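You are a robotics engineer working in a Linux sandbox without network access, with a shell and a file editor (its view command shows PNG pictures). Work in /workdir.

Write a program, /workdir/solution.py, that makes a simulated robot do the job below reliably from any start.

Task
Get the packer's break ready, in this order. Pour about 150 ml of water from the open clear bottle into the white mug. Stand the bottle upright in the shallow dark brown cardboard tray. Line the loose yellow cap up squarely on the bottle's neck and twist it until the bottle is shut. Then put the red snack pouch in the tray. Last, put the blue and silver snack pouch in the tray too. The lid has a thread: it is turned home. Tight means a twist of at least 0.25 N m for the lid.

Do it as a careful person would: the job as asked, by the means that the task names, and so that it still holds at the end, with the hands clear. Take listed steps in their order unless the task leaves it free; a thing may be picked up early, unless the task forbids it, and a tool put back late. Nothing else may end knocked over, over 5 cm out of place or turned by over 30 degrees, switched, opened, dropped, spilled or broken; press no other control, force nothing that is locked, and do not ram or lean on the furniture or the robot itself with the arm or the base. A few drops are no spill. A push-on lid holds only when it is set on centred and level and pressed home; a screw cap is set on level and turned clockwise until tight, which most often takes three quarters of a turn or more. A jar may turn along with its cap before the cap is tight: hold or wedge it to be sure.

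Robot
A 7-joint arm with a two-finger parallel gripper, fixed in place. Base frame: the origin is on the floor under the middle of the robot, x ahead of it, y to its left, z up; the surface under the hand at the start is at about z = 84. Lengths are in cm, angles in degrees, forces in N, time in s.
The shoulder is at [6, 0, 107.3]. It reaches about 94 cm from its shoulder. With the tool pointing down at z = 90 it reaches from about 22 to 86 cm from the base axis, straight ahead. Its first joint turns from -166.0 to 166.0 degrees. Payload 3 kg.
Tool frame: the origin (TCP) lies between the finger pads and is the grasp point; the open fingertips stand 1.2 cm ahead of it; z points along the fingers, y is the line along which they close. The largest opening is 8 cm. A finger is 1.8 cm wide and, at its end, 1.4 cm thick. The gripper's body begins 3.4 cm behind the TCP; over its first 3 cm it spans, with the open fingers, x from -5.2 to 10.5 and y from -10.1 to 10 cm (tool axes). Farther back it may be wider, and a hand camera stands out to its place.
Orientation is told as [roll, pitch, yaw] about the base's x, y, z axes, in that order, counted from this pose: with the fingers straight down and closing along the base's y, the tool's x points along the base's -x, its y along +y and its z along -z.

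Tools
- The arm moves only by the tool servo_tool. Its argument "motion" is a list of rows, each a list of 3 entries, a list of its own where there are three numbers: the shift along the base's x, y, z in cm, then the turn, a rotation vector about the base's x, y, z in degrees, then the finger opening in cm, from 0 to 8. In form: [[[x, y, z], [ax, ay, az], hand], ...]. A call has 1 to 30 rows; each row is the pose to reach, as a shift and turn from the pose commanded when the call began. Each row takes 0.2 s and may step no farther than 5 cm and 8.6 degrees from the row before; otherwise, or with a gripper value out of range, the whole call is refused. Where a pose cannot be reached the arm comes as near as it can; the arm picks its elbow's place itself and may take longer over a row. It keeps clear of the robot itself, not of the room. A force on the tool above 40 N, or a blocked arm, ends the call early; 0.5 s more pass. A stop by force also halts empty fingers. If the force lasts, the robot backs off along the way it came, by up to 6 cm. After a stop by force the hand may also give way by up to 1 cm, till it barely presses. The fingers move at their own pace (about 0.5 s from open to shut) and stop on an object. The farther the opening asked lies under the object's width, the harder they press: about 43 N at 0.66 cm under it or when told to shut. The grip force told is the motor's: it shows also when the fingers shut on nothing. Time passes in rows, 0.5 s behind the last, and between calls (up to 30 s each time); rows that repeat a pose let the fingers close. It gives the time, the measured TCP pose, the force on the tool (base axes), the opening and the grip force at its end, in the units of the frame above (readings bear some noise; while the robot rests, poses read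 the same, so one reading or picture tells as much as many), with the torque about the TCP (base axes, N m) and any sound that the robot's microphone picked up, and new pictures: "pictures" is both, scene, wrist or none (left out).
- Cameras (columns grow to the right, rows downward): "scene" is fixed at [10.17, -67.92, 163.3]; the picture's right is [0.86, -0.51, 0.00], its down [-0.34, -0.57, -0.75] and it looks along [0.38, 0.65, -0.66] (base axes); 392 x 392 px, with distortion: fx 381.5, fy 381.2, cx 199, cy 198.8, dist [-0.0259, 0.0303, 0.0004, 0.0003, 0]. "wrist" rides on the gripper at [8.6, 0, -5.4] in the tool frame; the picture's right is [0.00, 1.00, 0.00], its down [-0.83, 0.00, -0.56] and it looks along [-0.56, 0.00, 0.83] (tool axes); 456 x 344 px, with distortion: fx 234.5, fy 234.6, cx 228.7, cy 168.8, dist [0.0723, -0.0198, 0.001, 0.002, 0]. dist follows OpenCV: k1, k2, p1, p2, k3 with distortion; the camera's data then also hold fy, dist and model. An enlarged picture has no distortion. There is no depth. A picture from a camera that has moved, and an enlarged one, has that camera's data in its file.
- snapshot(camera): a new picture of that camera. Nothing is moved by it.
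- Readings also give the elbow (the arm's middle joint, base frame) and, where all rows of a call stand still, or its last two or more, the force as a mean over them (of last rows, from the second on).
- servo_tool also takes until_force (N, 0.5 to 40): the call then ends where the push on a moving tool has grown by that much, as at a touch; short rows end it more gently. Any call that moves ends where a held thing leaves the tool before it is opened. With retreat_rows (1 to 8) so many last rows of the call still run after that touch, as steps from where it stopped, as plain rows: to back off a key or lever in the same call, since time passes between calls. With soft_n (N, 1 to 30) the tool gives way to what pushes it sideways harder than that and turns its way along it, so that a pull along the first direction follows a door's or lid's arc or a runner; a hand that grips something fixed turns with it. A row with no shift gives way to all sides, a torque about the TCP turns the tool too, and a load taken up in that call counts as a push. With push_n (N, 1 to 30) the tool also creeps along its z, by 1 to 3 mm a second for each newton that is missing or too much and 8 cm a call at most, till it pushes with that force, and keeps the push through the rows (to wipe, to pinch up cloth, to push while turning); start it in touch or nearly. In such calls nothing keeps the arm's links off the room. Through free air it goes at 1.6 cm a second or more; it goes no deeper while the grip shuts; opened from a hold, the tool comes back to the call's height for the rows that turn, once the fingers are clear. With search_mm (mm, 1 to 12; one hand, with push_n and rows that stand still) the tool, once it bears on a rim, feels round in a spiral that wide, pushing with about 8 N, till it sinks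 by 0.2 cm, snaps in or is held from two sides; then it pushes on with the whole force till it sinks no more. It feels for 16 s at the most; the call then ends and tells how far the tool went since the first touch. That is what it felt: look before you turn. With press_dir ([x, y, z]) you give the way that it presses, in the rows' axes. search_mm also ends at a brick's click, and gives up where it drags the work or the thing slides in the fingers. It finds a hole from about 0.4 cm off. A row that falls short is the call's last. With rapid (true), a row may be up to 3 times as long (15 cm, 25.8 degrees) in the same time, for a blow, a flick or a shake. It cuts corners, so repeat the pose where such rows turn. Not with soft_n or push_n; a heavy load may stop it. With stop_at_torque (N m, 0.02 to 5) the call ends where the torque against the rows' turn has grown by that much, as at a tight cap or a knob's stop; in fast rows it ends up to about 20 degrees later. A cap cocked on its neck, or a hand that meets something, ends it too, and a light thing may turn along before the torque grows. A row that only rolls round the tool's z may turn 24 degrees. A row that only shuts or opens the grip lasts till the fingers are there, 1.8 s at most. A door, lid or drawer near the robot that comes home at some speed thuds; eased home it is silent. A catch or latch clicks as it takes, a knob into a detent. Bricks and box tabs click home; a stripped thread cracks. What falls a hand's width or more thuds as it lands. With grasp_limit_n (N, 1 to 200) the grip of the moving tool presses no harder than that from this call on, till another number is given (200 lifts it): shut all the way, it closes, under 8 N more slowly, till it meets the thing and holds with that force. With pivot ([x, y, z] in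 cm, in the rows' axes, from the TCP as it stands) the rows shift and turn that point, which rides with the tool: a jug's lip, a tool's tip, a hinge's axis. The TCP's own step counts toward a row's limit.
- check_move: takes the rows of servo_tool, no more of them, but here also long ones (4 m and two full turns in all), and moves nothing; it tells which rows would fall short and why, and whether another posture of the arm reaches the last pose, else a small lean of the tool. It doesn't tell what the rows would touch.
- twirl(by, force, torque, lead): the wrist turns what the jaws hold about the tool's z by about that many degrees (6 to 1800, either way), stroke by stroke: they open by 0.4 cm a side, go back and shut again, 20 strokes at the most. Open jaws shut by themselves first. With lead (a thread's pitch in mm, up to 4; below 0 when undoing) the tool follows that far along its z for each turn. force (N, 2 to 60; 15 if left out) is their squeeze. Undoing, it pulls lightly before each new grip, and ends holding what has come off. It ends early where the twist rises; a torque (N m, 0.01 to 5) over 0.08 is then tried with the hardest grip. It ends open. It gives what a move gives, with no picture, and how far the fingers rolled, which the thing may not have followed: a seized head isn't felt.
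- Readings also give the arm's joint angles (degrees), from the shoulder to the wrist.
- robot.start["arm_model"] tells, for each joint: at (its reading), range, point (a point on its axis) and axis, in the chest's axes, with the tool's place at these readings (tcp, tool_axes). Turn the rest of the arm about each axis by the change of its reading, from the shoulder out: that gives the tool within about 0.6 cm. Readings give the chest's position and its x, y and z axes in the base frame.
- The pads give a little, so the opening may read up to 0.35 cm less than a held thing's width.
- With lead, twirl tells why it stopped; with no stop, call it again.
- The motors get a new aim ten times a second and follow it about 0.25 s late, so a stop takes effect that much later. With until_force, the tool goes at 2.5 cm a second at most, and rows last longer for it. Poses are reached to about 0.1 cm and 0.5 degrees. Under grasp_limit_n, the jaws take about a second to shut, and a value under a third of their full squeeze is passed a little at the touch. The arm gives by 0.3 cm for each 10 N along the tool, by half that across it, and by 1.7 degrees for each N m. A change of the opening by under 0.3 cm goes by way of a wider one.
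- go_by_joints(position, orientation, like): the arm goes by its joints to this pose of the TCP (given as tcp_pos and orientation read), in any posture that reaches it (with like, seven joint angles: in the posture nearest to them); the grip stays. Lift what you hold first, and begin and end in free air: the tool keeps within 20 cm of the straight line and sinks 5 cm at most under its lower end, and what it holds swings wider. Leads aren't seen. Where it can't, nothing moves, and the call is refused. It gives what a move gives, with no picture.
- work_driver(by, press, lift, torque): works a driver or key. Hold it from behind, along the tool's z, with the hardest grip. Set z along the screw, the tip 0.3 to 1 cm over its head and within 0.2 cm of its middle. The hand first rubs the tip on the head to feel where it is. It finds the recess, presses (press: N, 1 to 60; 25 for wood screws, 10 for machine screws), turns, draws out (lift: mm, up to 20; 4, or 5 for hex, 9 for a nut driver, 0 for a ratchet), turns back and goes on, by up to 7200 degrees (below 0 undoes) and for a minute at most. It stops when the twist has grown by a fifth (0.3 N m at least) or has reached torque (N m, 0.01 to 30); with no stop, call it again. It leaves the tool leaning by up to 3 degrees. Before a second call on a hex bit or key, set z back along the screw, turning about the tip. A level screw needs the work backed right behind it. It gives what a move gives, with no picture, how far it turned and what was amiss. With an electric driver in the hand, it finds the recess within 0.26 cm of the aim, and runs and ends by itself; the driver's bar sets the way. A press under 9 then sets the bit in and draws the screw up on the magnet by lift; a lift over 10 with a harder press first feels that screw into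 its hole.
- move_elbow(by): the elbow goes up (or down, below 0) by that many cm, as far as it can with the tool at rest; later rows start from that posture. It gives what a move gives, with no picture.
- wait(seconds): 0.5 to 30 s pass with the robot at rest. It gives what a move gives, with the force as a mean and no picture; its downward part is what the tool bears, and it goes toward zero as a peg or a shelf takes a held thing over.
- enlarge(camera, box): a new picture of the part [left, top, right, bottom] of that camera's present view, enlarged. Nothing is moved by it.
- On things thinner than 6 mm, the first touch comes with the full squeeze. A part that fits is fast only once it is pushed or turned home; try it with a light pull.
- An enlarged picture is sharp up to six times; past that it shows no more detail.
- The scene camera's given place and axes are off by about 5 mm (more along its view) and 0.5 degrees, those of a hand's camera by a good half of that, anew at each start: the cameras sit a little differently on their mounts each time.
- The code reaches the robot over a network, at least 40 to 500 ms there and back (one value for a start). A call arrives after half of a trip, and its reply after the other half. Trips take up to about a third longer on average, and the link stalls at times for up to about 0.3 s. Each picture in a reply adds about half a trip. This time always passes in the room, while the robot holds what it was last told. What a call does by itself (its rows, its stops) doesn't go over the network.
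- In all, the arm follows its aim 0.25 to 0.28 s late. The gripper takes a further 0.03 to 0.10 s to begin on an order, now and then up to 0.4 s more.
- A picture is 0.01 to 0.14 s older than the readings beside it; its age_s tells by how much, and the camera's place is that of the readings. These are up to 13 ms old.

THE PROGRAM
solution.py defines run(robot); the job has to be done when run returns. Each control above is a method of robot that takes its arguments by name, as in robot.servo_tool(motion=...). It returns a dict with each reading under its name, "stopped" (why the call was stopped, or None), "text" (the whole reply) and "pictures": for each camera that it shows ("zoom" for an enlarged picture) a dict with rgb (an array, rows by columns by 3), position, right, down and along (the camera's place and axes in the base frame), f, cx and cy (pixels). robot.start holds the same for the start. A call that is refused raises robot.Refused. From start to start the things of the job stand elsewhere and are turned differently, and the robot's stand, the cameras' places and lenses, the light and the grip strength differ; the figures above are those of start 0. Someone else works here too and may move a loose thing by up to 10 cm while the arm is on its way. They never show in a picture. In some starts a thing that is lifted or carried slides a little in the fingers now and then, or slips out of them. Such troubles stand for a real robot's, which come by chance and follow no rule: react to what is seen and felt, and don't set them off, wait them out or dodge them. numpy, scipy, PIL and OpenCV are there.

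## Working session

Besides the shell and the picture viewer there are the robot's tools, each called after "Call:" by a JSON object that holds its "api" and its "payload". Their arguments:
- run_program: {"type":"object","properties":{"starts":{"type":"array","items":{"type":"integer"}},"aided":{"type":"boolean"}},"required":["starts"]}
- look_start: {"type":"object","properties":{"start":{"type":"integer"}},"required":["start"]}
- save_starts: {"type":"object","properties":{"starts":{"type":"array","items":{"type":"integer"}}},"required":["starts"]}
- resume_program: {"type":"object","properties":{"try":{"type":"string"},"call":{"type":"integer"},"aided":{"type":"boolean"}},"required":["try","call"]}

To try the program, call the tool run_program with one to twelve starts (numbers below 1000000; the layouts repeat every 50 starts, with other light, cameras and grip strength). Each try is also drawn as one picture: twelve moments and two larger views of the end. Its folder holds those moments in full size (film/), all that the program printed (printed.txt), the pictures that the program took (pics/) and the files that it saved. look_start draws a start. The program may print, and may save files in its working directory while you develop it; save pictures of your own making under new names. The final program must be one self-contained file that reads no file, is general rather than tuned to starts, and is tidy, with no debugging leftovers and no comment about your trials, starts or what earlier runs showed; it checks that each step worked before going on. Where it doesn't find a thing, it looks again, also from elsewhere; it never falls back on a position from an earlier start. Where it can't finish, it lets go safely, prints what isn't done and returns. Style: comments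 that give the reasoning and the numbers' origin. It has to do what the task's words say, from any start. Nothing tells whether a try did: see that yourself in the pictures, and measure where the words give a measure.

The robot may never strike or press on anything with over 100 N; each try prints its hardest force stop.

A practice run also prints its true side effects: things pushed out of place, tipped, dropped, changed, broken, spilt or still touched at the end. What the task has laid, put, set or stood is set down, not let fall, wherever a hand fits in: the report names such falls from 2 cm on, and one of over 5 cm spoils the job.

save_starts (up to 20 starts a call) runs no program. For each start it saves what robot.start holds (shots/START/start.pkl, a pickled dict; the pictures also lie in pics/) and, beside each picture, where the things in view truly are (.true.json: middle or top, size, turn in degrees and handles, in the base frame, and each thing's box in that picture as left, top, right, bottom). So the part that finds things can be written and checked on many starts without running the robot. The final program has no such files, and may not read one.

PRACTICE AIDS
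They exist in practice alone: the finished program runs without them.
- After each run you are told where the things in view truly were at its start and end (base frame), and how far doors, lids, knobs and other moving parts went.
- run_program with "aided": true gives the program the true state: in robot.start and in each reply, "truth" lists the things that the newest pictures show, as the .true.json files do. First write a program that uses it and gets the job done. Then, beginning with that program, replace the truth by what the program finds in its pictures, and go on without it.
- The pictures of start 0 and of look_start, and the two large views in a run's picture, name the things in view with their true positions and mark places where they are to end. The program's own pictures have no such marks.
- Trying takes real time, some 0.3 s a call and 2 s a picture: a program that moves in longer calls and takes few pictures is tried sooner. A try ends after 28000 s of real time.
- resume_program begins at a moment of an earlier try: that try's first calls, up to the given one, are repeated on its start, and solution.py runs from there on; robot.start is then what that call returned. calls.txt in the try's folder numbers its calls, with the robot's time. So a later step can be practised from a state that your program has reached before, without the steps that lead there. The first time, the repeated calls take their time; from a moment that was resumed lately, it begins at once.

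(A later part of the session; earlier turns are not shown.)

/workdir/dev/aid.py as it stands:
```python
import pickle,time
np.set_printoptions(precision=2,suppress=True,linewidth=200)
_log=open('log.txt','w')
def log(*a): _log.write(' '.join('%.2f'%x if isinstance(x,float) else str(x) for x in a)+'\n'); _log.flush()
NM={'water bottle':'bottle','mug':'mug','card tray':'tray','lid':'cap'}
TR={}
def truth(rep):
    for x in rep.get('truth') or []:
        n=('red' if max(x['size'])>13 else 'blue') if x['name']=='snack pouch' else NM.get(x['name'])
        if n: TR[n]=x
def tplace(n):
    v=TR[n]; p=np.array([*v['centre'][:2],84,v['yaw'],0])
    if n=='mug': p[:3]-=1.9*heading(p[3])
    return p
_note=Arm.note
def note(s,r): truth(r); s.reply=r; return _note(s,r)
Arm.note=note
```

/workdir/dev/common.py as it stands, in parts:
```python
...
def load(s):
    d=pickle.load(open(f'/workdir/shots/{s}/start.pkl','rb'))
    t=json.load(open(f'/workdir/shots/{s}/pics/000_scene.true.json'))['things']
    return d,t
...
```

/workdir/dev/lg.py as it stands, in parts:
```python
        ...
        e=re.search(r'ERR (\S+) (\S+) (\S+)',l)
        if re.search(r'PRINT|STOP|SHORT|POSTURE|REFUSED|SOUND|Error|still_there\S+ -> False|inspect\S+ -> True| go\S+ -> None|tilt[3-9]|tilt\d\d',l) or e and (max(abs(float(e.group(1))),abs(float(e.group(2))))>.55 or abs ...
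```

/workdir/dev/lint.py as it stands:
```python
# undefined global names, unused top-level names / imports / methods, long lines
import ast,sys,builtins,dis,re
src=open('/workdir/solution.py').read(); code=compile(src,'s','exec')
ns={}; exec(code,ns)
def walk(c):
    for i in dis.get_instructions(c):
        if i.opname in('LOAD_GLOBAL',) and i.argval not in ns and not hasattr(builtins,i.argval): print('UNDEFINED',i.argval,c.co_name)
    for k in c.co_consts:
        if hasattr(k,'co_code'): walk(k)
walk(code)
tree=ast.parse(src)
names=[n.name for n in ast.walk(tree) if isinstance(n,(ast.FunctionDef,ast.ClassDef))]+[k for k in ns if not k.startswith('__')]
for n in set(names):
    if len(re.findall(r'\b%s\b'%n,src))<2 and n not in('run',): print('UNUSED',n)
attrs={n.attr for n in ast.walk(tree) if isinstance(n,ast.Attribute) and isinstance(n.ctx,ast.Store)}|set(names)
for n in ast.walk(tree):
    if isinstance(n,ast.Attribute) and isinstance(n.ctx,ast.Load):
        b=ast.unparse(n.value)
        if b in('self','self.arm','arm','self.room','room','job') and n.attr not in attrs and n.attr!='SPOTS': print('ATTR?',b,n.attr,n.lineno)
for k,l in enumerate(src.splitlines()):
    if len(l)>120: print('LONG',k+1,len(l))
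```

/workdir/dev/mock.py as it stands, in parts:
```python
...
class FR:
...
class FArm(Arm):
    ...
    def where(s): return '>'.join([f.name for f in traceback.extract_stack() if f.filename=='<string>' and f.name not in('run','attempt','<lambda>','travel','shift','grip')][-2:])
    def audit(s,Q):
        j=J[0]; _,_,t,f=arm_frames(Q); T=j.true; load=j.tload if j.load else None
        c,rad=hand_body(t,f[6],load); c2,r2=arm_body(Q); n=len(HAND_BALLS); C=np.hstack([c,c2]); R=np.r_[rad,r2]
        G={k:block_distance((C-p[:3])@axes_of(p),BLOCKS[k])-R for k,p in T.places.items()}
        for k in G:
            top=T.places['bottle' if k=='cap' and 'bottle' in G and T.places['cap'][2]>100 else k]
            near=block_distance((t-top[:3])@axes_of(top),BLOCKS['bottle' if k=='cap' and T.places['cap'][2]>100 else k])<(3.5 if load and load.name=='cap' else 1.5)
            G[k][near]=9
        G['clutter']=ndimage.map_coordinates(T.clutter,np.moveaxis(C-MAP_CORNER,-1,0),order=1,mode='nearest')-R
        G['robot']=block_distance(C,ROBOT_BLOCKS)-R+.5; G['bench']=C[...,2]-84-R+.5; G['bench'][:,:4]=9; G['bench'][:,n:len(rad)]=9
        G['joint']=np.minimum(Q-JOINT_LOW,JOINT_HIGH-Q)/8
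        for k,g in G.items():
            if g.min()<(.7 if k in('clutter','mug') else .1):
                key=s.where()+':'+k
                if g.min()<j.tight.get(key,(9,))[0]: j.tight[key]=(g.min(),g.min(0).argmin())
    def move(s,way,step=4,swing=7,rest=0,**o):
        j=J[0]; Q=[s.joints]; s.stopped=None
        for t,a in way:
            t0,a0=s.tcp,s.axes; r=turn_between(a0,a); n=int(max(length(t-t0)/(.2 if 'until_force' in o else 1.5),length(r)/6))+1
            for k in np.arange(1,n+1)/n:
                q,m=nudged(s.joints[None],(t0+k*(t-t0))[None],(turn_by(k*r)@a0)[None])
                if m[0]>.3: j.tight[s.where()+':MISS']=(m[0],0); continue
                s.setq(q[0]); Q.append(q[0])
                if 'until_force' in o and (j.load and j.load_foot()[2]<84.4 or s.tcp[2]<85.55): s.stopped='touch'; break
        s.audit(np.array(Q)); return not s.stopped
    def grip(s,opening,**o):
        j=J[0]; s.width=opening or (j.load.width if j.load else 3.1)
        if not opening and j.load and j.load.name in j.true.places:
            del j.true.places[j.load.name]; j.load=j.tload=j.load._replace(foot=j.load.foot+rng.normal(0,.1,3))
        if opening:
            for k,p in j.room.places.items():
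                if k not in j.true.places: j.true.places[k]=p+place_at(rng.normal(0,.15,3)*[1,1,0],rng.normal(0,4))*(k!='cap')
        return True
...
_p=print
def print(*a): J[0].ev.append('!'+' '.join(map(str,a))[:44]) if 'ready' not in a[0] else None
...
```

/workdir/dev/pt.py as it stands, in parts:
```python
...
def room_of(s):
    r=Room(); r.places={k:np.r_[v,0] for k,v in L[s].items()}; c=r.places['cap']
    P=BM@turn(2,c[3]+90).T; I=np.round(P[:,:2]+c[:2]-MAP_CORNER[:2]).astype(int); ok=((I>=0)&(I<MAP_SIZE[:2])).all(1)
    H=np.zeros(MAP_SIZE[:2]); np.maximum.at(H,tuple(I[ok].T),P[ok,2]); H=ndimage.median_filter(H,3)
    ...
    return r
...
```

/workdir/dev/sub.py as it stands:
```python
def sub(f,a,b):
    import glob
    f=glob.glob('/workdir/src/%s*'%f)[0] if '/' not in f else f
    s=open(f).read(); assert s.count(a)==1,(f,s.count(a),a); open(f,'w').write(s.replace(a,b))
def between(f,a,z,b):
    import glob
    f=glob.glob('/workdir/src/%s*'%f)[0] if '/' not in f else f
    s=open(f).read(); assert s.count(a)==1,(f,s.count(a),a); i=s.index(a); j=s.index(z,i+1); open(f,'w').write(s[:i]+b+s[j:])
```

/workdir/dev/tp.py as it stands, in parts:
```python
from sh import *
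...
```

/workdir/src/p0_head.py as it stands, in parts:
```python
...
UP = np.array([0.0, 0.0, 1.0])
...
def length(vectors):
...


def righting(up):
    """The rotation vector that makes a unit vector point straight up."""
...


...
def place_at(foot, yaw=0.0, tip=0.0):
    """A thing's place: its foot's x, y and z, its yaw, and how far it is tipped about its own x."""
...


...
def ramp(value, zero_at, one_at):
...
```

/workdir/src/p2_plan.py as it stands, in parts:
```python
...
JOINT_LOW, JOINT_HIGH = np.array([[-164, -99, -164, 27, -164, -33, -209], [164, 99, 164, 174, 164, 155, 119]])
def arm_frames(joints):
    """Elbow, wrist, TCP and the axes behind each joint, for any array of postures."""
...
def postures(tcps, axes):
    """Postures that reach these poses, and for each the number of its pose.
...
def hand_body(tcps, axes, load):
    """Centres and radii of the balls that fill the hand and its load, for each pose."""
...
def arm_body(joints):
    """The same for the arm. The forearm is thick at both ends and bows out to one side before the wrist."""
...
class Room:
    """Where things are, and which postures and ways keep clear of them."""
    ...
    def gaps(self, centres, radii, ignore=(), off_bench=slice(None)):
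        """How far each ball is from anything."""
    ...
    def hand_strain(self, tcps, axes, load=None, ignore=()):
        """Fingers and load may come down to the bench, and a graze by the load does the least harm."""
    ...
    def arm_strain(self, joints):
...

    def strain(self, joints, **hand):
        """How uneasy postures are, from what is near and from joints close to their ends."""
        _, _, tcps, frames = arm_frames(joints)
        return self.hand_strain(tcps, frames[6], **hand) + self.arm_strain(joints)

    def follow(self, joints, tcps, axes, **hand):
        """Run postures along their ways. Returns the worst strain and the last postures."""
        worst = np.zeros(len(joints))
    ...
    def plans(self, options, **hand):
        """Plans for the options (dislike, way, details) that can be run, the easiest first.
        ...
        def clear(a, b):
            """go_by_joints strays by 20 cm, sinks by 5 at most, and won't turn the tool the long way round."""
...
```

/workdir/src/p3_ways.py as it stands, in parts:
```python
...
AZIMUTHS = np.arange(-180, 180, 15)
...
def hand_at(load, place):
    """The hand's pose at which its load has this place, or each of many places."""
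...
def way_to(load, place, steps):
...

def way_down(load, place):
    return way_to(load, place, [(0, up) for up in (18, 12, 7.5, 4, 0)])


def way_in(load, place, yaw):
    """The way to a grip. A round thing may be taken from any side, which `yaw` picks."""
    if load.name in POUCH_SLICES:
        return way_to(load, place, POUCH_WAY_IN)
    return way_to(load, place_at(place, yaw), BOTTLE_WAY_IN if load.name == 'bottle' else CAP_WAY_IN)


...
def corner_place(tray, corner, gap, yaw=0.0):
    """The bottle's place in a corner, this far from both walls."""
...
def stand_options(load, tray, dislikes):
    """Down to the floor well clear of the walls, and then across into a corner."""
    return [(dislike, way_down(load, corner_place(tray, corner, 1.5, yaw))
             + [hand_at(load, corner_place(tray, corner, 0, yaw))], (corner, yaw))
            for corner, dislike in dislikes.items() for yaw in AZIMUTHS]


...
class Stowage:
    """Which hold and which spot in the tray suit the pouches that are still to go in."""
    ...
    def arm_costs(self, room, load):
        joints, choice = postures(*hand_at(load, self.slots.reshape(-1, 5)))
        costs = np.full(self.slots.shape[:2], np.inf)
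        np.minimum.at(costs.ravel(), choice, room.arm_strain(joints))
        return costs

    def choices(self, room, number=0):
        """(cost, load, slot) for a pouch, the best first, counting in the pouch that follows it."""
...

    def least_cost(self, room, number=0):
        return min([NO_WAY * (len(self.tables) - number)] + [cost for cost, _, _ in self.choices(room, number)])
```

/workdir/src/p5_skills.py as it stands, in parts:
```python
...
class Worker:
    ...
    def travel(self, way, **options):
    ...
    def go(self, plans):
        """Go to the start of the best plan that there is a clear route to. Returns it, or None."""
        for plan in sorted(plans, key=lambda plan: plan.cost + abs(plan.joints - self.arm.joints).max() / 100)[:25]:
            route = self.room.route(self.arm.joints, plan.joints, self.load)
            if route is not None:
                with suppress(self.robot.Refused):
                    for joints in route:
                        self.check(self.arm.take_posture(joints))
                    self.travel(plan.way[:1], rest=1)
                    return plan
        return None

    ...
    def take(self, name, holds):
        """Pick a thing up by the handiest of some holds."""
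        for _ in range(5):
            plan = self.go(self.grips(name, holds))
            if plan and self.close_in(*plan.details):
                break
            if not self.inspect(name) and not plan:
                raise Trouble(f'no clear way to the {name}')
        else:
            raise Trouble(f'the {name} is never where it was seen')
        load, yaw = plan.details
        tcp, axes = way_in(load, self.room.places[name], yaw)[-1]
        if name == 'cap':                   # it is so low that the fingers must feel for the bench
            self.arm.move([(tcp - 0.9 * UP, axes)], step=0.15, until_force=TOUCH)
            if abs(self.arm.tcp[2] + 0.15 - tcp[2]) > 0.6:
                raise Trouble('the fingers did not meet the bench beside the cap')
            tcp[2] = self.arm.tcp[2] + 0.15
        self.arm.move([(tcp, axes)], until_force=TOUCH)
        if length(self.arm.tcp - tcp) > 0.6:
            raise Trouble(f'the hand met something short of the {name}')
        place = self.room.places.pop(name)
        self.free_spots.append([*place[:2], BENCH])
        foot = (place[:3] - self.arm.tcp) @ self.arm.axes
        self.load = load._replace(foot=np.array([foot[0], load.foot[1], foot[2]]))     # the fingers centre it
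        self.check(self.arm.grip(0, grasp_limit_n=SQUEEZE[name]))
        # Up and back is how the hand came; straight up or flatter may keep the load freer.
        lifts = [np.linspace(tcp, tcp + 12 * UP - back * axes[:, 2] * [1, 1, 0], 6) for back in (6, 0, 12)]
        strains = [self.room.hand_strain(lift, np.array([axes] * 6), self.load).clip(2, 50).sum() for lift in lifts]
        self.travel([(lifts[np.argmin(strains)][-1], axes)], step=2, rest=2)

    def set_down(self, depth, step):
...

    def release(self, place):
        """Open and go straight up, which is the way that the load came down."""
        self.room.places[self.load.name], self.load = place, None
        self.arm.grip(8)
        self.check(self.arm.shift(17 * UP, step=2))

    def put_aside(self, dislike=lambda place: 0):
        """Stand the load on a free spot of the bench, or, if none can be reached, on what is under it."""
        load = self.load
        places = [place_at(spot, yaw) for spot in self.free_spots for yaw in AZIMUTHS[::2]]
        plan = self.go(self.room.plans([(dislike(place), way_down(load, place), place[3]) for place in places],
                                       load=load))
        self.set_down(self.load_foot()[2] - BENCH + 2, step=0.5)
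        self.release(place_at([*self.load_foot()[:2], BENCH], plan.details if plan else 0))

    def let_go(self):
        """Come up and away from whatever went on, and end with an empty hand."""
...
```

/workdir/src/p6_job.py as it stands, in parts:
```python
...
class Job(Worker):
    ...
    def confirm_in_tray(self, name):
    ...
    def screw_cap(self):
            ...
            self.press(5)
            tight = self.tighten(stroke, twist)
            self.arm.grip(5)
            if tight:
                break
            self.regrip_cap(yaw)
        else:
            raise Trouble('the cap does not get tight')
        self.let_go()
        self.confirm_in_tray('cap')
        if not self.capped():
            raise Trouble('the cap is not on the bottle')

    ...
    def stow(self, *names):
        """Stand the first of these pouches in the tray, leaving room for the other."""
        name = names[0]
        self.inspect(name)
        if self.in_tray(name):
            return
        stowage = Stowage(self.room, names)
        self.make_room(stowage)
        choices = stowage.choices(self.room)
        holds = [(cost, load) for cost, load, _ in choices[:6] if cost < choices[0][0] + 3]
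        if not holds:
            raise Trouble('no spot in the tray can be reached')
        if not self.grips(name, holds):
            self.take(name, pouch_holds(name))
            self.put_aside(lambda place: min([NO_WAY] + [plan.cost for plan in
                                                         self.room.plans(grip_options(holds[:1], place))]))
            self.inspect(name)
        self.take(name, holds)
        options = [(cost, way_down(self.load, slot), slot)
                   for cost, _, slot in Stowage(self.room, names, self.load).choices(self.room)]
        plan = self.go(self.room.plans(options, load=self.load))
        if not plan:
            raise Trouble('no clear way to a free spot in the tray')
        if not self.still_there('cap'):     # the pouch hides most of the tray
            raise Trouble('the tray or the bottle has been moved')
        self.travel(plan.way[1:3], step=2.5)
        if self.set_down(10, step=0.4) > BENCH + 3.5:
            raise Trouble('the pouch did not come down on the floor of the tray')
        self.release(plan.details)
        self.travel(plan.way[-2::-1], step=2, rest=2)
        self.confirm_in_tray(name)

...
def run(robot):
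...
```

```bash
cd /workdir/dev; cat > e.py <<'E'
from sub import *
between('p3','def way_down','def way_in','''def way_down(load, place, slant=0):
    """Straight down from over the tray's wall. Higher up a slant spares the reach of the arm."""
    return way_to(load, place, [(-8 * slant, 17.5), (-3 * slant, 12), (0, 7.2), (0, 3.5), (0, 0)])


''')
sub('p3','''way_down(load, corner_place(tray, corner, 1.5, yaw))
             + [hand_at(load, corner_place(tray, corner, 0, yaw))], (corner, yaw))
            for corner, dislike in dislikes.items() for yaw in AZIMUTHS]''','''way_down(load, corner_place(tray, corner, 1.5, yaw))
             + [hand_at(load, corner_place(tray, corner, 0.4, yaw))], (corner, yaw))
            for corner, dislike in dislikes.items() for yaw in AZIMUTHS]''')
sub('p3','''        joints, choice = postures(*hand_at(load, self.slots.reshape(-1, 5)))
        costs = np.full(self.slots.shape[:2], np.inf)
        np.minimum.at(costs.ravel(), choice, room.arm_strain(joints))
        return costs
''','''        """Over the tray's wall the arm must stretch the most, and at its floor it is nearest to things."""
        places = np.array([self.slots + place_at(7.2 * UP), self.slots])
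        joints, choice = postures(*hand_at(load, places.reshape(-1, 5)))
        costs = np.full(places.shape[:3], np.inf)
        np.minimum.at(costs.ravel(), choice, room.arm_strain(joints))
        return costs.max(0)
''')
between('p5','    def release','    def put_aside','''    def release(self, place, slant=0):
        """Open and leave by the way that the load came down."""
        way = way_down(self.load, place, slant)[::-1]
        self.room.places[self.load.name], self.load = place, None
        self.arm.grip(8)
        self.travel([(self.arm.tcp + tcp - way[0][0], self.arm.axes) for tcp, _ in way[1:]], step=2)

''')
sub('p6','''        options = [(cost, way_down(self.load, slot), slot)
                   for cost, _, slot in Stowage(self.room, names, self.load).choices(self.room)]''','''        options = [(cost + slant, way_down(self.load, slot, slant), (slot, slant))
                   for cost, _, slot in Stowage(self.room, names, self.load).choices(self.room) for slant in (0, 1)]''')
sub('p6','''        self.release(plan.details)
        self.travel(plan.way[-2::-1], step=2, rest=2)
''','''        self.release(*plan.details)
''')
sub('./mock.py','''        if opening:
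''','''        if opening:
            j.true.places.update(j.after); j.after.clear()
''')
sub('./mock.py',"        G['clutter']","        if load and load.name=='bottle' and t[-1,2]<98: G['tray'][:,n:len(rad)]+=.6\n        G['clutter']")
E
python3 e.py; (python3 mock.py 0 $(seq 0 19) > m1.txt 2>&1 & python3 mock.py 0 $(seq 20 39) > m2.txt 2>&1; wait); cat m1.txt m2.txt
```

```text
Still running in the background as job /tmp/bash_jobs.1000/9b846a16788e (pid 6688).
```

```bash
cd /workdir/dev; while pgrep -f mock.py >/dev/null && [ $((++i)) -lt 50 ] && [ ! -f /tmp/bash_jobs.1000/9b846a16788e/rc ]; do sleep 10; done; cat m1.txt m2.txt
```

```text
 0  t0 1 8 t0 3 t8 s7 t7 s10 h45 50s
 1  t1 1 12 t1 4 t11 s13 t7 s11 h38 45s
 2  t0 1 8 t0 2 t7 s7 t5 s7 h30 65s
 3  t0 0 8 t1 2 t7 s6 t4 s6 h39 74s
 4  t0 0 8 t0 1 t11 s22 t12 s17 h32 85s
 5  t0 2 7 t0 0 t9 s11 t7 s9 h37 69s
 6  t0 0 8 t0 2 t6 s6 t4 s6 h29 52s
 7  t0 1 14 t0 3 make 19 t19 s21 t5 put_ 18 t16 s7 h49 45s [screw_cap>let_go:MISS 0.3#0] [stow>take:clutter 0.2#30]
 8  t0 0 12 t0 2 make 13 t10 s13 t7 s9 h43 68s
 9  t0 0 12 t0 3 t19 s25 t7 s13 h42 50s [confirm_in_tray>inspect:clutter 0.5#11] [inspect>go:clutter 0.5#11]
10  t0 0 8 t0 2 t8 s9 t7 s10 h30 73s [screw_cap>let_go:joint -0.7#3] [inspect>go:joint -0.7#3]
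11  t0 0 8 t0 2 t8 s8 t5 s8 h40 66s
12  t0 1 6 t0 1 t6 s7 t4 s7 h30 88s
13  t0 1 11 t0 1 t18 s19 t19 s18 h43 56s [stow>take:clutter 0.3#30]
14  t0 0 8 t0 2 t9 s13 t4 s7 h42 56s
15  t0 0 12 t0 3 make 18 t18 s9 t7 s8 h40 62s [screw_cap>let_go:MISS 0.4#0]
16  t1 1 8 t0 2 t7 s8 t4 s8 h41 60s
17  t0 1 6 t1 1 t9 s16 t13 s43 h34 78s [screw_cap>turn_cap:joint -4.5#0] [screw_cap:joint -4.5#0] [regrip_cap>look_at_neck:joint -4.5#0] [tighten>turn_cap:joint -3.2#0] [screw_cap>tighten:joint -3.2#0] [screw_cap>let_go:joint -3.3#0] [inspect>go:joint -3.3#0] [stow>release:joint -0.4#3]
18  t0 0 8 t0 2 t13 s18 t7 s9 h34 72s
19  t0 1 12 t0 2 make 16 t16 s12 t7 s10 h35 70s [screw_cap>let_go:MISS 2.7#0]
20  t0 1 12 t1 2 t18 s21 make NONE0 t4 put_ 22 t22 s19 h40 52s [tighten>turn_cap:MISS 0.3#0]
21  t0 0 14 t1 4 t19 s20 t5 put_ 19 t17 s9 insp 6 h43 35s [stow>take:clutter 0.3#30]
22  t1 1 6 t1 1 t9 s10 t8 s9 h36 64s
23  t0 1 8 t0 2 t10 s12 t11 s8 h31 71s
24  t0 0 10 t0 3 t11 s11 t13 s21 h38 61s
25  t7 2 8 t0 3 t8 s9 t5 s9 h37 71s [take>close_in:mug 0.3#19] [pour_water>take:mug 0.2#19]
26  t0 1 10 t0 2 t14 s10 t7 s18 h27 53s
27  t0 0 12 t0 2 make 9 t7 s7 t5 s9 h35 69s
28  t0 1 8 t1 2 t10 s10 t8 s14 h47 53s
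29  t0 1 6 t0 0 t8 s8 t6 s8 h41 77s
30  t1 1 6 t0 0 t7 s9 t4 s8 h37 91s
31  t0 1 6 t0 0 t10 s12 t7 s12 h29 89s
32  t0 0 11 t1 2 t16 s21 t10 s16 h38 62s
33  t0 1 10 t0 3 t8 s8 t4 s7 h25 50s [screw_cap>let_go:joint -0.6#3] [inspect>go:joint -0.6#3]
34  t0 1 7 t1 0 t9 s11 t5 s13 h41 78s
35  t2 1 12 t0 2 t18 s22 t13 s18 h31 68s
36  t1 1 10 t1 2 t16 s13 t7 s12 h43 65s [pour_water>take:MISS 16.1#0]
37  t0 1 10 t1 4 t8 s7 t5 s7 h29 65s
38  t0 0 12 t0 2 make 11 t10 s11 t5 s8 h33 75s [screw_cap>let_go:joint -0.7#3] [inspect>go:joint -0.7#3]
39  t0 1 9 t1 2 t14 s11 t13 s10 h32 57s [screw_cap>let_go:MISS 0.9#0] [screw_cap>let_go:joint 0.1#3] [inspect>go:joint 0.1#3] [stow>take:mug 0.4#1]
```

```bash
cd /workdir/dev; cat > t22.py <<'E'
from mock import *
import mock
_m=FArm.move
def mv(s,*a,**k):
    r=_m(s,*a,**k); w=s.where()
    if any(x in w for x in sys.argv[2].split(',')): mock._p(w,s.joints.round())
    if sys.argv[3] in w: sys.exit()
    return r
FArm.move=mv
n=int(sys.argv[1]); mock.rng=np.random.default_rng(n); mock.TRUE=room_of(n); run(FR)
E
python3 t22.py 17 turn_cap,look_at_neck let_go & python3 t22.py 36 take,close_in go_over > m2.txt; wait; cat m2.txt
```

```text
screw_cap>look_at_neck [ 116.  -12.  -78.  120.  -41.   36. -131.]
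seat_cap>look_at_neck [ 139.   -5. -104.  125.  -37.   26. -132.]
screw_cap>turn_cap [ 200.  -45. -142.   60.  -50.  107.  -45.]
regrip_cap>look_at_neck [ 157.  -21. -120.  113.  -56.   32. -123.]
screw_cap>turn_cap [ 200.  -45. -142.   60.  -49.  107.  -45.]
regrip_cap>look_at_neck [ 158.  -21. -121.  113.  -56.   32. -123.]
screw_cap>turn_cap [ 181.  -26. -133.   97.  -58.   70.  -77.]
regrip_cap>look_at_neck [ 158.  -21. -121.  113.  -55.   32. -123.]
tighten>turn_cap [ 190.  -32. -136.   87.  -57.   86.  -61.]
take>go [  -8.   30.  119.  148. -103.  114.  -48.]
take>close_in [  -8.   30.  119.  148. -103.  114.  -48.]
take>close_in [  1.  21. 107. 148. -99. 108. -39.]
take>close_in [ 22.  14.  82. 148. -99. 101. -31.]
take>close_in [  31.   25.   67.  146. -108.  106.  -28.]
pour_water>take [  31.   27.   63.  145. -112.  107.  -28.]
pour_water>take [ 18.   9.  82. 147. -99.  95. -32.]
```

```bash
cd /workdir/dev; cat > e.py <<'E'
from sub import *
sub('p2','''    def strain(self, joints, **hand):''','''    def leeway(self, joints, load):
        """How far each ball of hand, load and arm is from anything, for each posture."""
        _, _, tcps, frames = arm_frames(joints)
        return np.c_[self.gaps(*hand_body(tcps, frames[6], load)), self.gaps(*arm_body(joints))]

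    def strain(self, joints, **hand):''')
sub('p2','''            _, _, tcps, frames = arm_frames(joints)
            up = frames[6] @ load.axes[:, 2] if load and load.name == 'bottle' else UP + 0 * tcps
            return np.c_[self.gaps(*hand_body(tcps, frames[6], load)), self.gaps(*arm_body(joints)),
                         joints - JOINT_LOW, JOINT_HIGH - joints, 20 - length(righting(up))]
''','''            spare = [self.leeway(joints, load), joints - JOINT_LOW, JOINT_HIGH - joints]
            if load and load.name == 'bottle':
                spare.append(20 - length(righting(arm_frames(joints)[3][6] @ load.axes[:, 2])))
            return np.column_stack(spare)
''')
sub('p5','''        for plan in sorted(plans, key=lambda plan: plan.cost + abs(plan.joints - self.arm.joints).max() / 100)[:25]:
''','''        def effort(plan):
            """A start should also be near, in the open, and without a twisted upper arm, which servo_tool winds up."""
            return (plan.cost + abs(plan.joints - self.arm.joints).max() / 100 + (plan.joints[2] / 90) ** 2
                    + 3 * ramp(self.room.leeway(plan.joints[None], self.load).min(), 4, 0))

        for plan in sorted(plans, key=effort)[:25]:
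''')
sub('p5','''        lifts = [np.linspace(tcp, tcp + 12 * UP - back * axes[:, 2] * [1, 1, 0], 6) for back in (6, 0, 12)]
        strains = [self.room.hand_strain(lift, np.array([axes] * 6), self.load).clip(2, 50).sum() for lift in lifts]
        self.travel([(lifts[np.argmin(strains)][-1], axes)], step=2, rest=2)
''','''        ends = tcp + 12 * UP - np.outer([6, 0, 12], axes[:, 2] * [1, 1, 0])
        strains, _ = self.room.follow(np.tile(self.arm.joints, (3, 1)), np.linspace(tcp, ends, 7, axis=1)[:, 1:],
                                      np.tile(axes, (3, 6, 1, 1)), load=self.load)
        self.travel([(ends[strains.argmin()], axes)], step=2, rest=2)
''')
sub('p6','''        self.let_go()
        self.confirm_in_tray('cap')''','''        self.travel(plan.way[2::-2], step=2)
        self.confirm_in_tray('cap')''')
sub('p3','''    def least_cost(self''','''    def plans(self, room, count):
        """Plans for setting the first pouch down, from its best few choices."""
        return sorted((plan for cost, load, slot in self.choices(room)[:count] for plan in room.plans(
            [(cost + slant, way_down(load, slot, slant), (load, slot, slant)) for slant in (0, 1)], load=load)),
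            key=itemgetter(0))

    def least_cost(self''')
sub('p6','''        choices = stowage.choices(self.room)
        holds = [(cost, load) for cost, load, _ in choices[:6] if cost < choices[0][0] + 3]
''','''        plans = stowage.plans(self.room, 8)
        holds = [(plan.cost, plan.details[0]) for plan in plans if plan.cost < plans[0].cost + 3]
''')
sub('p6','''        options = [(cost + slant, way_down(self.load, slot, slant), (slot, slant))
                   for cost, _, slot in Stowage(self.room, names, self.load).choices(self.room) for slant in (0, 1)]
        plan = self.go(self.room.plans(options, load=self.load))
''','''        plan = self.go(Stowage(self.room, names, self.load).plans(self.room, 20))
''')
sub('p6','self.release(*plan.details)','self.release(*plan.details[1:])')
E
python3 e.py; python3 - <<'E'
from tp import *
r=Room(); print(r.leeway(np.array([[0,0,0,90,0,60,0.],[0,45,0,60,0,60,0.],[0,-25,0,120,0,60,0.]]),None)[:,-7:])
E
```

```text
[[10.87  7.42 44.18 45.06 38.98 30.13 20.77]
 [13.54  3.77 32.34 32.84 36.43 35.2  27.55]
 [-0.54  7.79 32.73 33.67 27.63 16.9   7.85]]
```

```bash
cd /workdir/dev; (python3 mock.py 0 17 9 19 > m1.txt 2>&1 & python3 mock.py 0 36 21 39 > m2.txt 2>&1; wait); cat m1.txt m2.txt
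python3 - <<'E'
from sub import *
sub('./aid.py',"        if n: TR[n]=x","""        if n: TR[n]=x
        elif 'now' in x:
            if abs(OTHER.setdefault(x['name'],x['now'])-x['now'])>.15: log('   NUDGED',rep['clock'],x['name'],x['now']); OTHER[x['name']]=x['now']""")
sub('./aid.py',"TR={}","TR={}; OTHER={}")
sub('./lg.py',"PRINT|","PRINT [^T]|PRINT Tr|NUDGED|")
sub('./lg.py',"POSTURE|","")
E
cd ..; python3 dev/build.py; python3 dev/lint.py; python3 dev/build.py aid.py hook.py; cd dev; nohup python3 mock.py 10 $(seq 0 39) > m3.txt 2>&1 &
```

```text
17  t0 1 6 t1 2 t13 s13 t11 s9 h37 51s [stow>take:MISS 16.9#0]
 9  t0 0 12 t0 3 t26 s25 t14 s14 h43 34s [confirm_in_tray>inspect:clutter 0.5#11] [inspect>go:clutter 0.5#11]
19  t0 1 12 t0 2 make 16 t19 s12 t12 s10 h29 46s
36  t1 1 10 t0 2 t20 s13 t13 s13 h40 44s
21  t0 0 14 t0 4 t21 s20 insp 6 t5 put_ 23 t21 s9 insp 7 h41 28s [stow>take:clutter 0.3#30]
39  t0 1 9 t0 2 t15 s11 t18 s10 h27 44s [stow>take:mug 0.4#1]
1620 lines
1720 lines
```

```bash
cd /workdir/dev; sed -i "s/j.tight\[s.where()+':MISS'\]=(m\[0\],0); continue/j.tight[s.where()+':MISS'+(str(s.joints.round()) if m[0]>8 else '')]=(m[0],0); continue/" mock.py; python3 mock.py 0 17
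```

```text
17  t0 1 6 t1 2 t13 s13 t11 s9 h37 50s [stow>take:MISS 3.4#0] [stow>take:MISS[ 116.   -7. -101.  140.  -33.   52.  -44.] 16.9#0]
```

Call:
{"api": "run_program", "payload": {"starts": [109,119,121,127,132,136], "aided": true}}

```text
start 109: the program ran to its end; ended at 981 s after 450 calls; force stops 0; side effects: none; picture: runs/023_start109/film.png
truly, at the start (base frame, cm): water bottle middle [21.3, 43.2, 94.6], turned 136.0 degrees; mug middle [53.5, 38.1, 88.7], turned -53.0 degrees; card tray inside top [63.1, 68.4, 84.4], turned -112.0 degrees; snack pouch middle [45.1, 52.9, 91.1], turned -43.0 degrees; card tray middle [63.1, 68.4, 86.7], turned -112.0 degrees; snack pouch middle [53.5, 15.8, 89.5], turned 23.0 degrees
truly, at the end (base frame, cm): water bottle middle [63.6, 61.2, 95.0], turned 51.0 degrees; mug middle [53.5, 38.1, 88.7], turned -53.0 degrees; card tray inside top [63.2, 68.2, 84.4], turned -112.0 degrees; snack pouch middle [61.1, 71.0, 91.4], turned -71.0 degrees; card tray middle [63.2, 68.2, 86.7], turned -112.0 degrees; snack pouch middle [58.4, 63.7, 89.9], turned -80.0 degrees; lid middle [63.6, 61.2, 105.4], turned 139.0 degrees; huge carton right flap middle [38.5, 90.4, 97.5], turned to 241.0 degrees (shut 0.0, open 150.0); wide carton right flap middle [38.8, 92.1, 104.0], turned to 226.2 degrees (shut 0.0, open 150.0); ochre carton right flap middle [36.6, 92.3, 110.3], turned to 217.2 degrees (shut 0.0, open 150.0); large carton right flap middle [35.3, 94.2, 113.9], turned to 214.3 degrees (shut 0.0, open 150.0); tall carton right flap middle [33.6, 95.8, 117.8], turned to 213.3 degrees (shut 0.0, open 150.0)
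truly, parts that move: small carton left flap turns from 0 (shut) to 110 (open) degrees: 108 at the start, 108 to 108 on the way, 108 at the end; small carton front flap turns from 0 (shut) to 110 (open) degrees: 104 at the start, 104 to 104 on the way, 104 at the end; small carton back flap turns from 0 (shut) to 110 (open) degrees: 102 at the start, 102 to 102 on the way, 102 at the end; ochre carton right flap turns from 0 (shut) to 150 (open) degrees: 217.2 at the start, 217.2 to 217.2 on the way, 217.2 at the end; wide carton right flap turns from 0 (shut) to 150 (open) degrees: 226.2 at the start, 226.2 to 226.2 on the way, 226.2 at the end; large carton right flap turns from 0 (shut) to 150 (open) degrees: 214.3 at the start, 214.3 to 214.3 on the way, 214.3 at the end; huge carton right flap turns from 0 (shut) to 150 (open) degrees: 241 at the start, 241 to 241 on the way, 241 at the end; tall carton right flap turns from 0 (shut) to 150 (open) degrees: 213.3 at the start, 213.3 to 213.3 on the way, 213.3 at the end
Trouble: the hand met something short of the red
Trouble: no clear way to a free spot in the tray
The break is ready.

start 119: the program ran to its end; ended at 704 s after 368 calls; force stops 0; side effects: none; picture: runs/023_start119/film.png
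truly, at the start (base frame, cm): water bottle middle [35.2, 54.9, 94.6], turned 16.0 degrees; mug middle [55.7, 34.1, 88.7], turned -50.0 degrees; card tray inside top [73.3, 48.3, 84.4], turned -132.0 degrees; snack pouch middle [65.3, 68.0, 91.1], turned -105.0 degrees; card tray middle [73.3, 48.3, 86.7], turned -132.0 degrees; snack pouch middle [45.5, 27.5, 89.5], turned 27.0 degrees; lid middle [26.1, 47.4, 84.6], turned -45.0 degrees
truly, at the end (base frame, cm): water bottle middle [75.3, 54.3, 95.0], turned -29.0 degrees; mug middle [55.7, 34.1, 88.7], turned -50.0 degrees; card tray inside top [73.3, 48.2, 84.4], turned -132.0 degrees; snack pouch middle [72.6, 47.3, 91.4], turned -50.0 degrees; card tray middle [73.3, 48.2, 86.7], turned -132.0 degrees; snack pouch middle [69.0, 43.1, 89.9], turned -55.0 degrees; lid middle [75.3, 54.3, 105.4], turned 116.0 degrees; small carton left flap middle [76.9, 28.5, 99.0], turned to 108.0 degrees (shut 0.0, open 110.0); small carton back flap middle [88.2, 26.7, 99.5], turned to 102.0 degrees (shut 0.0, open 110.0); small carton front flap middle [78.6, 17.1, 99.5], turned to 104.0 degrees (shut 0.0, open 110.0); small carton middle [83.4, 22.0, 90.2], turned -45.0 degrees
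truly, parts that move: small carton left flap turns from 0 (shut) to 110 (open) degrees: 108 at the start, 108 to 108 on the way, 108 at the end; small carton front flap turns from 0 (shut) to 110 (open) degrees: 104 at the start, 104 to 104 on the way, 104 at the end; small carton back flap turns from 0 (shut) to 110 (open) degrees: 102 at the start, 102 to 102 on the way, 102 at the end; ochre carton right flap turns from 0 (shut) to 150 (open) degrees: 217.2 at the start, 217.2 to 217.2 on the way, 217.2 at the end; wide carton right flap turns from 0 (shut) to 150 (open) degrees: 226.2 at the start, 226.2 to 226.2 on the way, 226.2 at the end; huge carton right flap turns from 0 (shut) to 150 (open) degrees: 241 at the start, 241 to 241 on the way, 241 at the end; large carton right flap turns from 0 (shut) to 150 (open) degrees: 214.3 at the start, 214.3 to 214.3 on the way, 214.3 at the end; tall carton right flap turns from 0 (shut) to 150 (open) degrees: 213.3 at the start, 213.3 to 213.3 on the way, 213.3 at the end
Trouble: the red is not in the fingers
The break is ready.

start 121: the program ran to its end; ended at 672 s after 378 calls; force stops 0; side effects: none; picture: runs/023_start121/film.png
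truly, at the start (base frame, cm): water bottle middle [36.5, 46.5, 94.6], turned 168.0 degrees; mug middle [56.3, 26.2, 88.7], turned -6.0 degrees; card tray inside top [67.2, 61.4, 84.4], turned 120.0 degrees; snack pouch middle [49.7, 48.8, 91.1], turned 44.0 degrees; card tray middle [67.2, 61.4, 86.7], turned 120.0 degrees; snack pouch middle [68.1, 12.1, 89.5], turned -166.0 degrees; small carton left flap middle [73.4, 24.9, 99.0], turned to 108.0 degrees (shut 0.0, open 110.0); small carton front flap middle [75.1, 13.6, 99.5], turned to 104.0 degrees (shut 0.0, open 110.0)
truly, at the end (base frame, cm): water bottle middle [61.4, 65.5, 95.0], turned 178.0 degrees; mug middle [56.3, 26.2, 88.7], turned -6.0 degrees; card tray inside top [67.0, 61.5, 84.4], turned 119.0 degrees; snack pouch middle [67.6, 60.4, 91.4], turned 6.0 degrees; card tray middle [67.0, 61.5, 86.7], turned 119.0 degrees; snack pouch middle [67.4, 54.9, 89.9], turned 18.0 degrees; lid middle [61.4, 65.5, 105.4], turned 158.0 degrees; huge carton right flap middle [31.5, 90.4, 97.5], turned to 241.0 degrees (shut 0.0, open 150.0); wide carton right flap middle [31.7, 92.1, 104.0], turned to 226.2 degrees (shut 0.0, open 150.0); ochre carton right flap middle [29.6, 92.3, 110.3], turned to 217.2 degrees (shut 0.0, open 150.0); small carton left flap middle [73.4, 24.9, 99.0], turned to 108.0 degrees (shut 0.0, open 110.0); large carton right flap middle [28.3, 94.2, 113.9], turned to 214.3 degrees (shut 0.0, open 150.0)
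truly, parts that move: small carton left flap turns from 0 (shut) to 110 (open) degrees: 108 at the start, 108 to 108 on the way, 108 at the end; small carton front flap turns from 0 (shut) to 110 (open) degrees: 104 at the start, 104 to 104 on the way, 104 at the end; ochre carton right flap turns from 0 (shut) to 150 (open) degrees: 217.2 at the start, 217.2 to 217.2 on the way, 217.2 at the end; wide carton right flap turns from 0 (shut) to 150 (open) degrees: 226.2 at the start, 226.2 to 226.2 on the way, 226.2 at the end; huge carton right flap turns from 0 (shut) to 150 (open) degrees: 241 at the start, 241 to 241 on the way, 241 at the end; large carton right flap turns from 0 (shut) to 150 (open) degrees: 214.3 at the start, 214.3 to 214.3 on the way, 214.3 at the end; small carton back flap turns from 0 (shut) to 110 (open) degrees: 102 at the start, 102 to 102 on the way, 102 at the end; small carton right flap turns from 0 (shut) to 110 (open) degrees: 98 at the start, 98 to 98 on the way, 98 at the end
Trouble: the hand met something short of the red
The break is ready.

start 127: the program ran to its end; ended at 1120 s after 555 calls; force stops 0; side effects: none; picture: runs/023_start127/film.png
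truly, at the start (base frame, cm): water bottle middle [34.9, 25.6, 94.6], turned -47.0 degrees; mug middle [44.3, 14.9, 88.7], turned -177.0 degrees; card tray inside top [78.8, 41.0, 84.4], turned 6.0 degrees; snack pouch middle [46.6, 64.7, 91.1], turned -54.0 degrees; card tray middle [78.8, 41.0, 86.7], turned 6.0 degrees; snack pouch middle [67.1, -3.1, 89.5], turned 17.0 degrees; lid middle [26.1, 40.3, 84.6], turned -45.0 degrees
truly, at the end (base frame, cm): water bottle middle [84.9, 39.2, 95.0], turned -10.0 degrees; mug middle [44.3, 14.9, 88.7], turned -177.0 degrees; card tray inside top [78.8, 40.9, 84.4], turned 5.0 degrees; snack pouch middle [78.2, 40.8, 91.4], turned -97.0 degrees; card tray middle [78.8, 40.9, 86.7], turned 5.0 degrees; snack pouch middle [72.9, 42.8, 89.9], turned 67.0 degrees; lid middle [84.9, 39.2, 105.4], turned 104.0 degrees; small carton left flap middle [76.9, 21.4, 99.0], turned to 108.0 degrees (shut 0.0, open 110.0); small carton back flap middle [88.2, 19.6, 99.5], turned to 102.0 degrees (shut 0.0, open 110.0); ctrl key middle [100.4, 43.6, 85.7], slid to -0.0 (shut 0.0, open 0.3); shift key middle [102.3, 44.4, 85.7], slid to -0.0 (shut 0.0, open 0.3); alt key middle [102.4, 41.6, 85.7], slid to -0.0 (shut 0.0, open 0.3); caps key middle [103.3, 46.1, 85.7], slid to -0.0 (shut 0.0, open 0.3); small carton front flap middle [78.6, 10.1, 99.5], turned to 104.0 degrees (shut 0.0, open 110.0); small carton middle [83.4, 14.9, 90.2], turned -45.0 degrees; tab key middle [104.4, 47.6, 85.7], slid to -0.0 (shut 0.0, open 0.3)
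truly, parts that move: small carton left flap turns from 0 (shut) to 110 (open) degrees: 108 at the start, 108 to 108 on the way, 108 at the end; small carton front flap turns from 0 (shut) to 110 (open) degrees: 104 at the start, 104 to 104 on the way, 104 at the end; small carton back flap turns from 0 (shut) to 110 (open) degrees: 102 at the start, 102 to 102 on the way, 102 at the end; small carton right flap turns from 0 (shut) to 110 (open) degrees: 98 at the start, 98 to 98 on the way, 98 at the end; ctrl key slides from 0 (shut) to 3 (open) mm: -0 at the start, -0 to -0 on the way, -0 at the end; alt key slides from 0 (shut) to 3 (open) mm: -0 at the start, -0 to -0 on the way, -0 at the end; shift key slides from 0 (shut) to 3 (open) mm: -0 at the start, -0 to -0 on the way, -0 at the end; caps key slides from 0 (shut) to 3 (open) mm: -0 at the start, -0 to -0 on the way, -0 at the end
Trouble: the cap does not go over the neck
Trouble: the fingers did not meet the bench beside the cap
Trouble: the cap is not in the fingers
Trouble: the blue is not in the fingers
Trouble: no clear way to the blue
The break is ready.

start 132: the program ran to its end; ended at 803 s after 380 calls; force stops 0; side effects: none; picture: runs/023_start132/film.png
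truly, at the start (base frame, cm): water bottle middle [40.9, 19.6, 94.6], turned 82.0 degrees; mug middle [55.7, -20.2, 88.7], turned -174.0 degrees; card tray inside top [82.8, 32.8, 84.4], turned 44.0 degrees; snack pouch middle [53.8, 26.7, 91.1], turned 81.0 degrees; card tray middle [82.8, 32.8, 86.7], turned 44.0 degrees; snack pouch middle [77.8, -39.4, 89.5], turned 111.0 degrees
truly, at the end (base frame, cm): water bottle middle [79.7, 25.2, 95.0], turned -2.0 degrees; mug middle [55.7, -20.2, 88.7], turned -174.0 degrees; card tray inside top [82.2, 31.6, 84.4], turned 44.0 degrees; snack pouch middle [84.4, 37.8, 91.4], turned -97.0 degrees; card tray middle [82.2, 31.6, 86.7], turned 44.0 degrees; snack pouch middle [76.0, 30.0, 89.9], turned -124.0 degrees; lid middle [79.7, 25.2, 105.4], turned -142.0 degrees; wide carton right flap middle [45.9, 56.7, 104.0], turned to 226.2 degrees (shut 0.0, open 150.0); huge carton right flap middle [45.6, 55.1, 97.5], turned to 241.0 degrees (shut 0.0, open 150.0); ochre carton right flap middle [43.7, 56.9, 110.3], turned to 217.2 degrees (shut 0.0, open 150.0); large carton right flap middle [42.4, 58.9, 113.9], turned to 214.3 degrees (shut 0.0, open 150.0); tall carton right flap middle [40.6, 60.5, 117.8], turned to 213.3 degrees (shut 0.0, open 150.0); loose spare cable middle [101.6, 61.5, 84.2]; spare battery unit middle [112.3, 51.8, 94.2], turned -45.0 degrees
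truly, parts that move: tall carton right flap turns from 0 (shut) to 150 (open) degrees: 213.3 at the start, 213.3 to 213.3 on the way, 213.3 at the end; large carton right flap turns from 0 (shut) to 150 (open) degrees: 214.3 at the start, 214.3 to 214.3 on the way, 214.3 at the end; ochre carton right flap turns from 0 (shut) to 150 (open) degrees: 217.2 at the start, 217.2 to 217.2 on the way, 217.2 at the end; wide carton right flap turns from 0 (shut) to 150 (open) degrees: 226.2 at the start, 226.2 to 226.2 on the way, 226.2 at the end; tall carton front flap turns from 0 (shut) to 150 (open) degrees: 211.3 at the start, 211.3 to 211.3 on the way, 211.3 at the end; large carton front flap turns from 0 (shut) to 150 (open) degrees: 213.3 at the start, 213.3 to 213.3 on the way, 213.3 at the end; huge carton right flap turns from 0 (shut) to 150 (open) degrees: 241 at the start, 241 to 241 on the way, 241 at the end; small carton front flap turns from 0 (shut) to 110 (open) degrees: 104 at the start, 104 to 104 on the way, 104 at the end
Trouble: the bottle is not in the fingers
Trouble: the hand met something short of the red
Trouble: the blue is not in the fingers
The break is ready.

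start 136: the program ran to its end; ended at 719 s after 377 calls; force stops 0; side effects: none; picture: runs/023_start136/film.png
truly, at the start (base frame, cm): water bottle middle [22.9, 46.4, 94.6], turned -72.0 degrees; mug middle [40.6, 37.9, 88.7], turned 158.0 degrees; card tray inside top [41.6, 70.9, 84.4], turned -168.0 degrees; snack pouch middle [13.5, 82.7, 91.1], turned 104.0 degrees; card tray middle [41.6, 70.9, 86.7], turned -168.0 degrees; snack pouch middle [73.7, 44.5, 89.5], turned -19.0 degrees
truly, at the end (base frame, cm): water bottle middle [48.5, 69.3, 95.0], turned -36.0 degrees; mug middle [40.6, 37.9, 88.7], turned 158.0 degrees; card tray inside top [41.7, 70.8, 84.4], turned -168.0 degrees; snack pouch middle [40.7, 70.7, 91.4], turned -85.0 degrees; card tray middle [41.7, 70.8, 86.7], turned -168.0 degrees; snack pouch middle [35.2, 69.5, 89.9], turned -78.0 degrees; huge carton right flap middle [-11.7, 76.2, 97.5], turned to 241.0 degrees (shut 0.0, open 150.0); wide carton right flap middle [-12.7, 77.5, 104.0], turned to 226.2 degrees (shut 0.0, open 150.0); ochre carton right flap middle [-14.4, 76.1, 110.3], turned to 217.2 degrees (shut 0.0, open 150.0); small carton left flap middle [64.3, 59.5, 99.0], turned to 108.0 degrees (shut 0.0, open 110.0); large carton right flap middle [-16.6, 76.6, 113.9], turned to 214.3 degrees (shut 0.0, open 150.0)
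truly, parts that move: small carton left flap turns from 0 (shut) to 110 (open) degrees: 108 at the start, 108 to 108 on the way, 108 at the end; small carton front flap turns from 0 (shut) to 110 (open) degrees: 104 at the start, 104 to 104 on the way, 104 at the end; small carton back flap turns from 0 (shut) to 110 (open) degrees: 102 at the start, 102 to 102 on the way, 102 at the end; small carton right flap turns from 0 (shut) to 110 (open) degrees: 98 at the start, 98 to 98 on the way, 98 at the end; ochre carton right flap turns from 0 (shut) to 150 (open) degrees: 217.2 at the start, 217.2 to 217.2 on the way, 217.2 at the end; wide carton right flap turns from 0 (shut) to 150 (open) degrees: 226.2 at the start, 226.2 to 226.2 on the way, 226.2 at the end; huge carton right flap turns from 0 (shut) to 150 (open) degrees: 241 at the start, 241 to 241 on the way, 241 at the end; large carton right flap turns from 0 (shut) to 150 (open) degrees: 214.3 at the start, 214.3 to 214.3 on the way, 214.3 at the end
Trouble: no clear way to the red
The break is ready.
```

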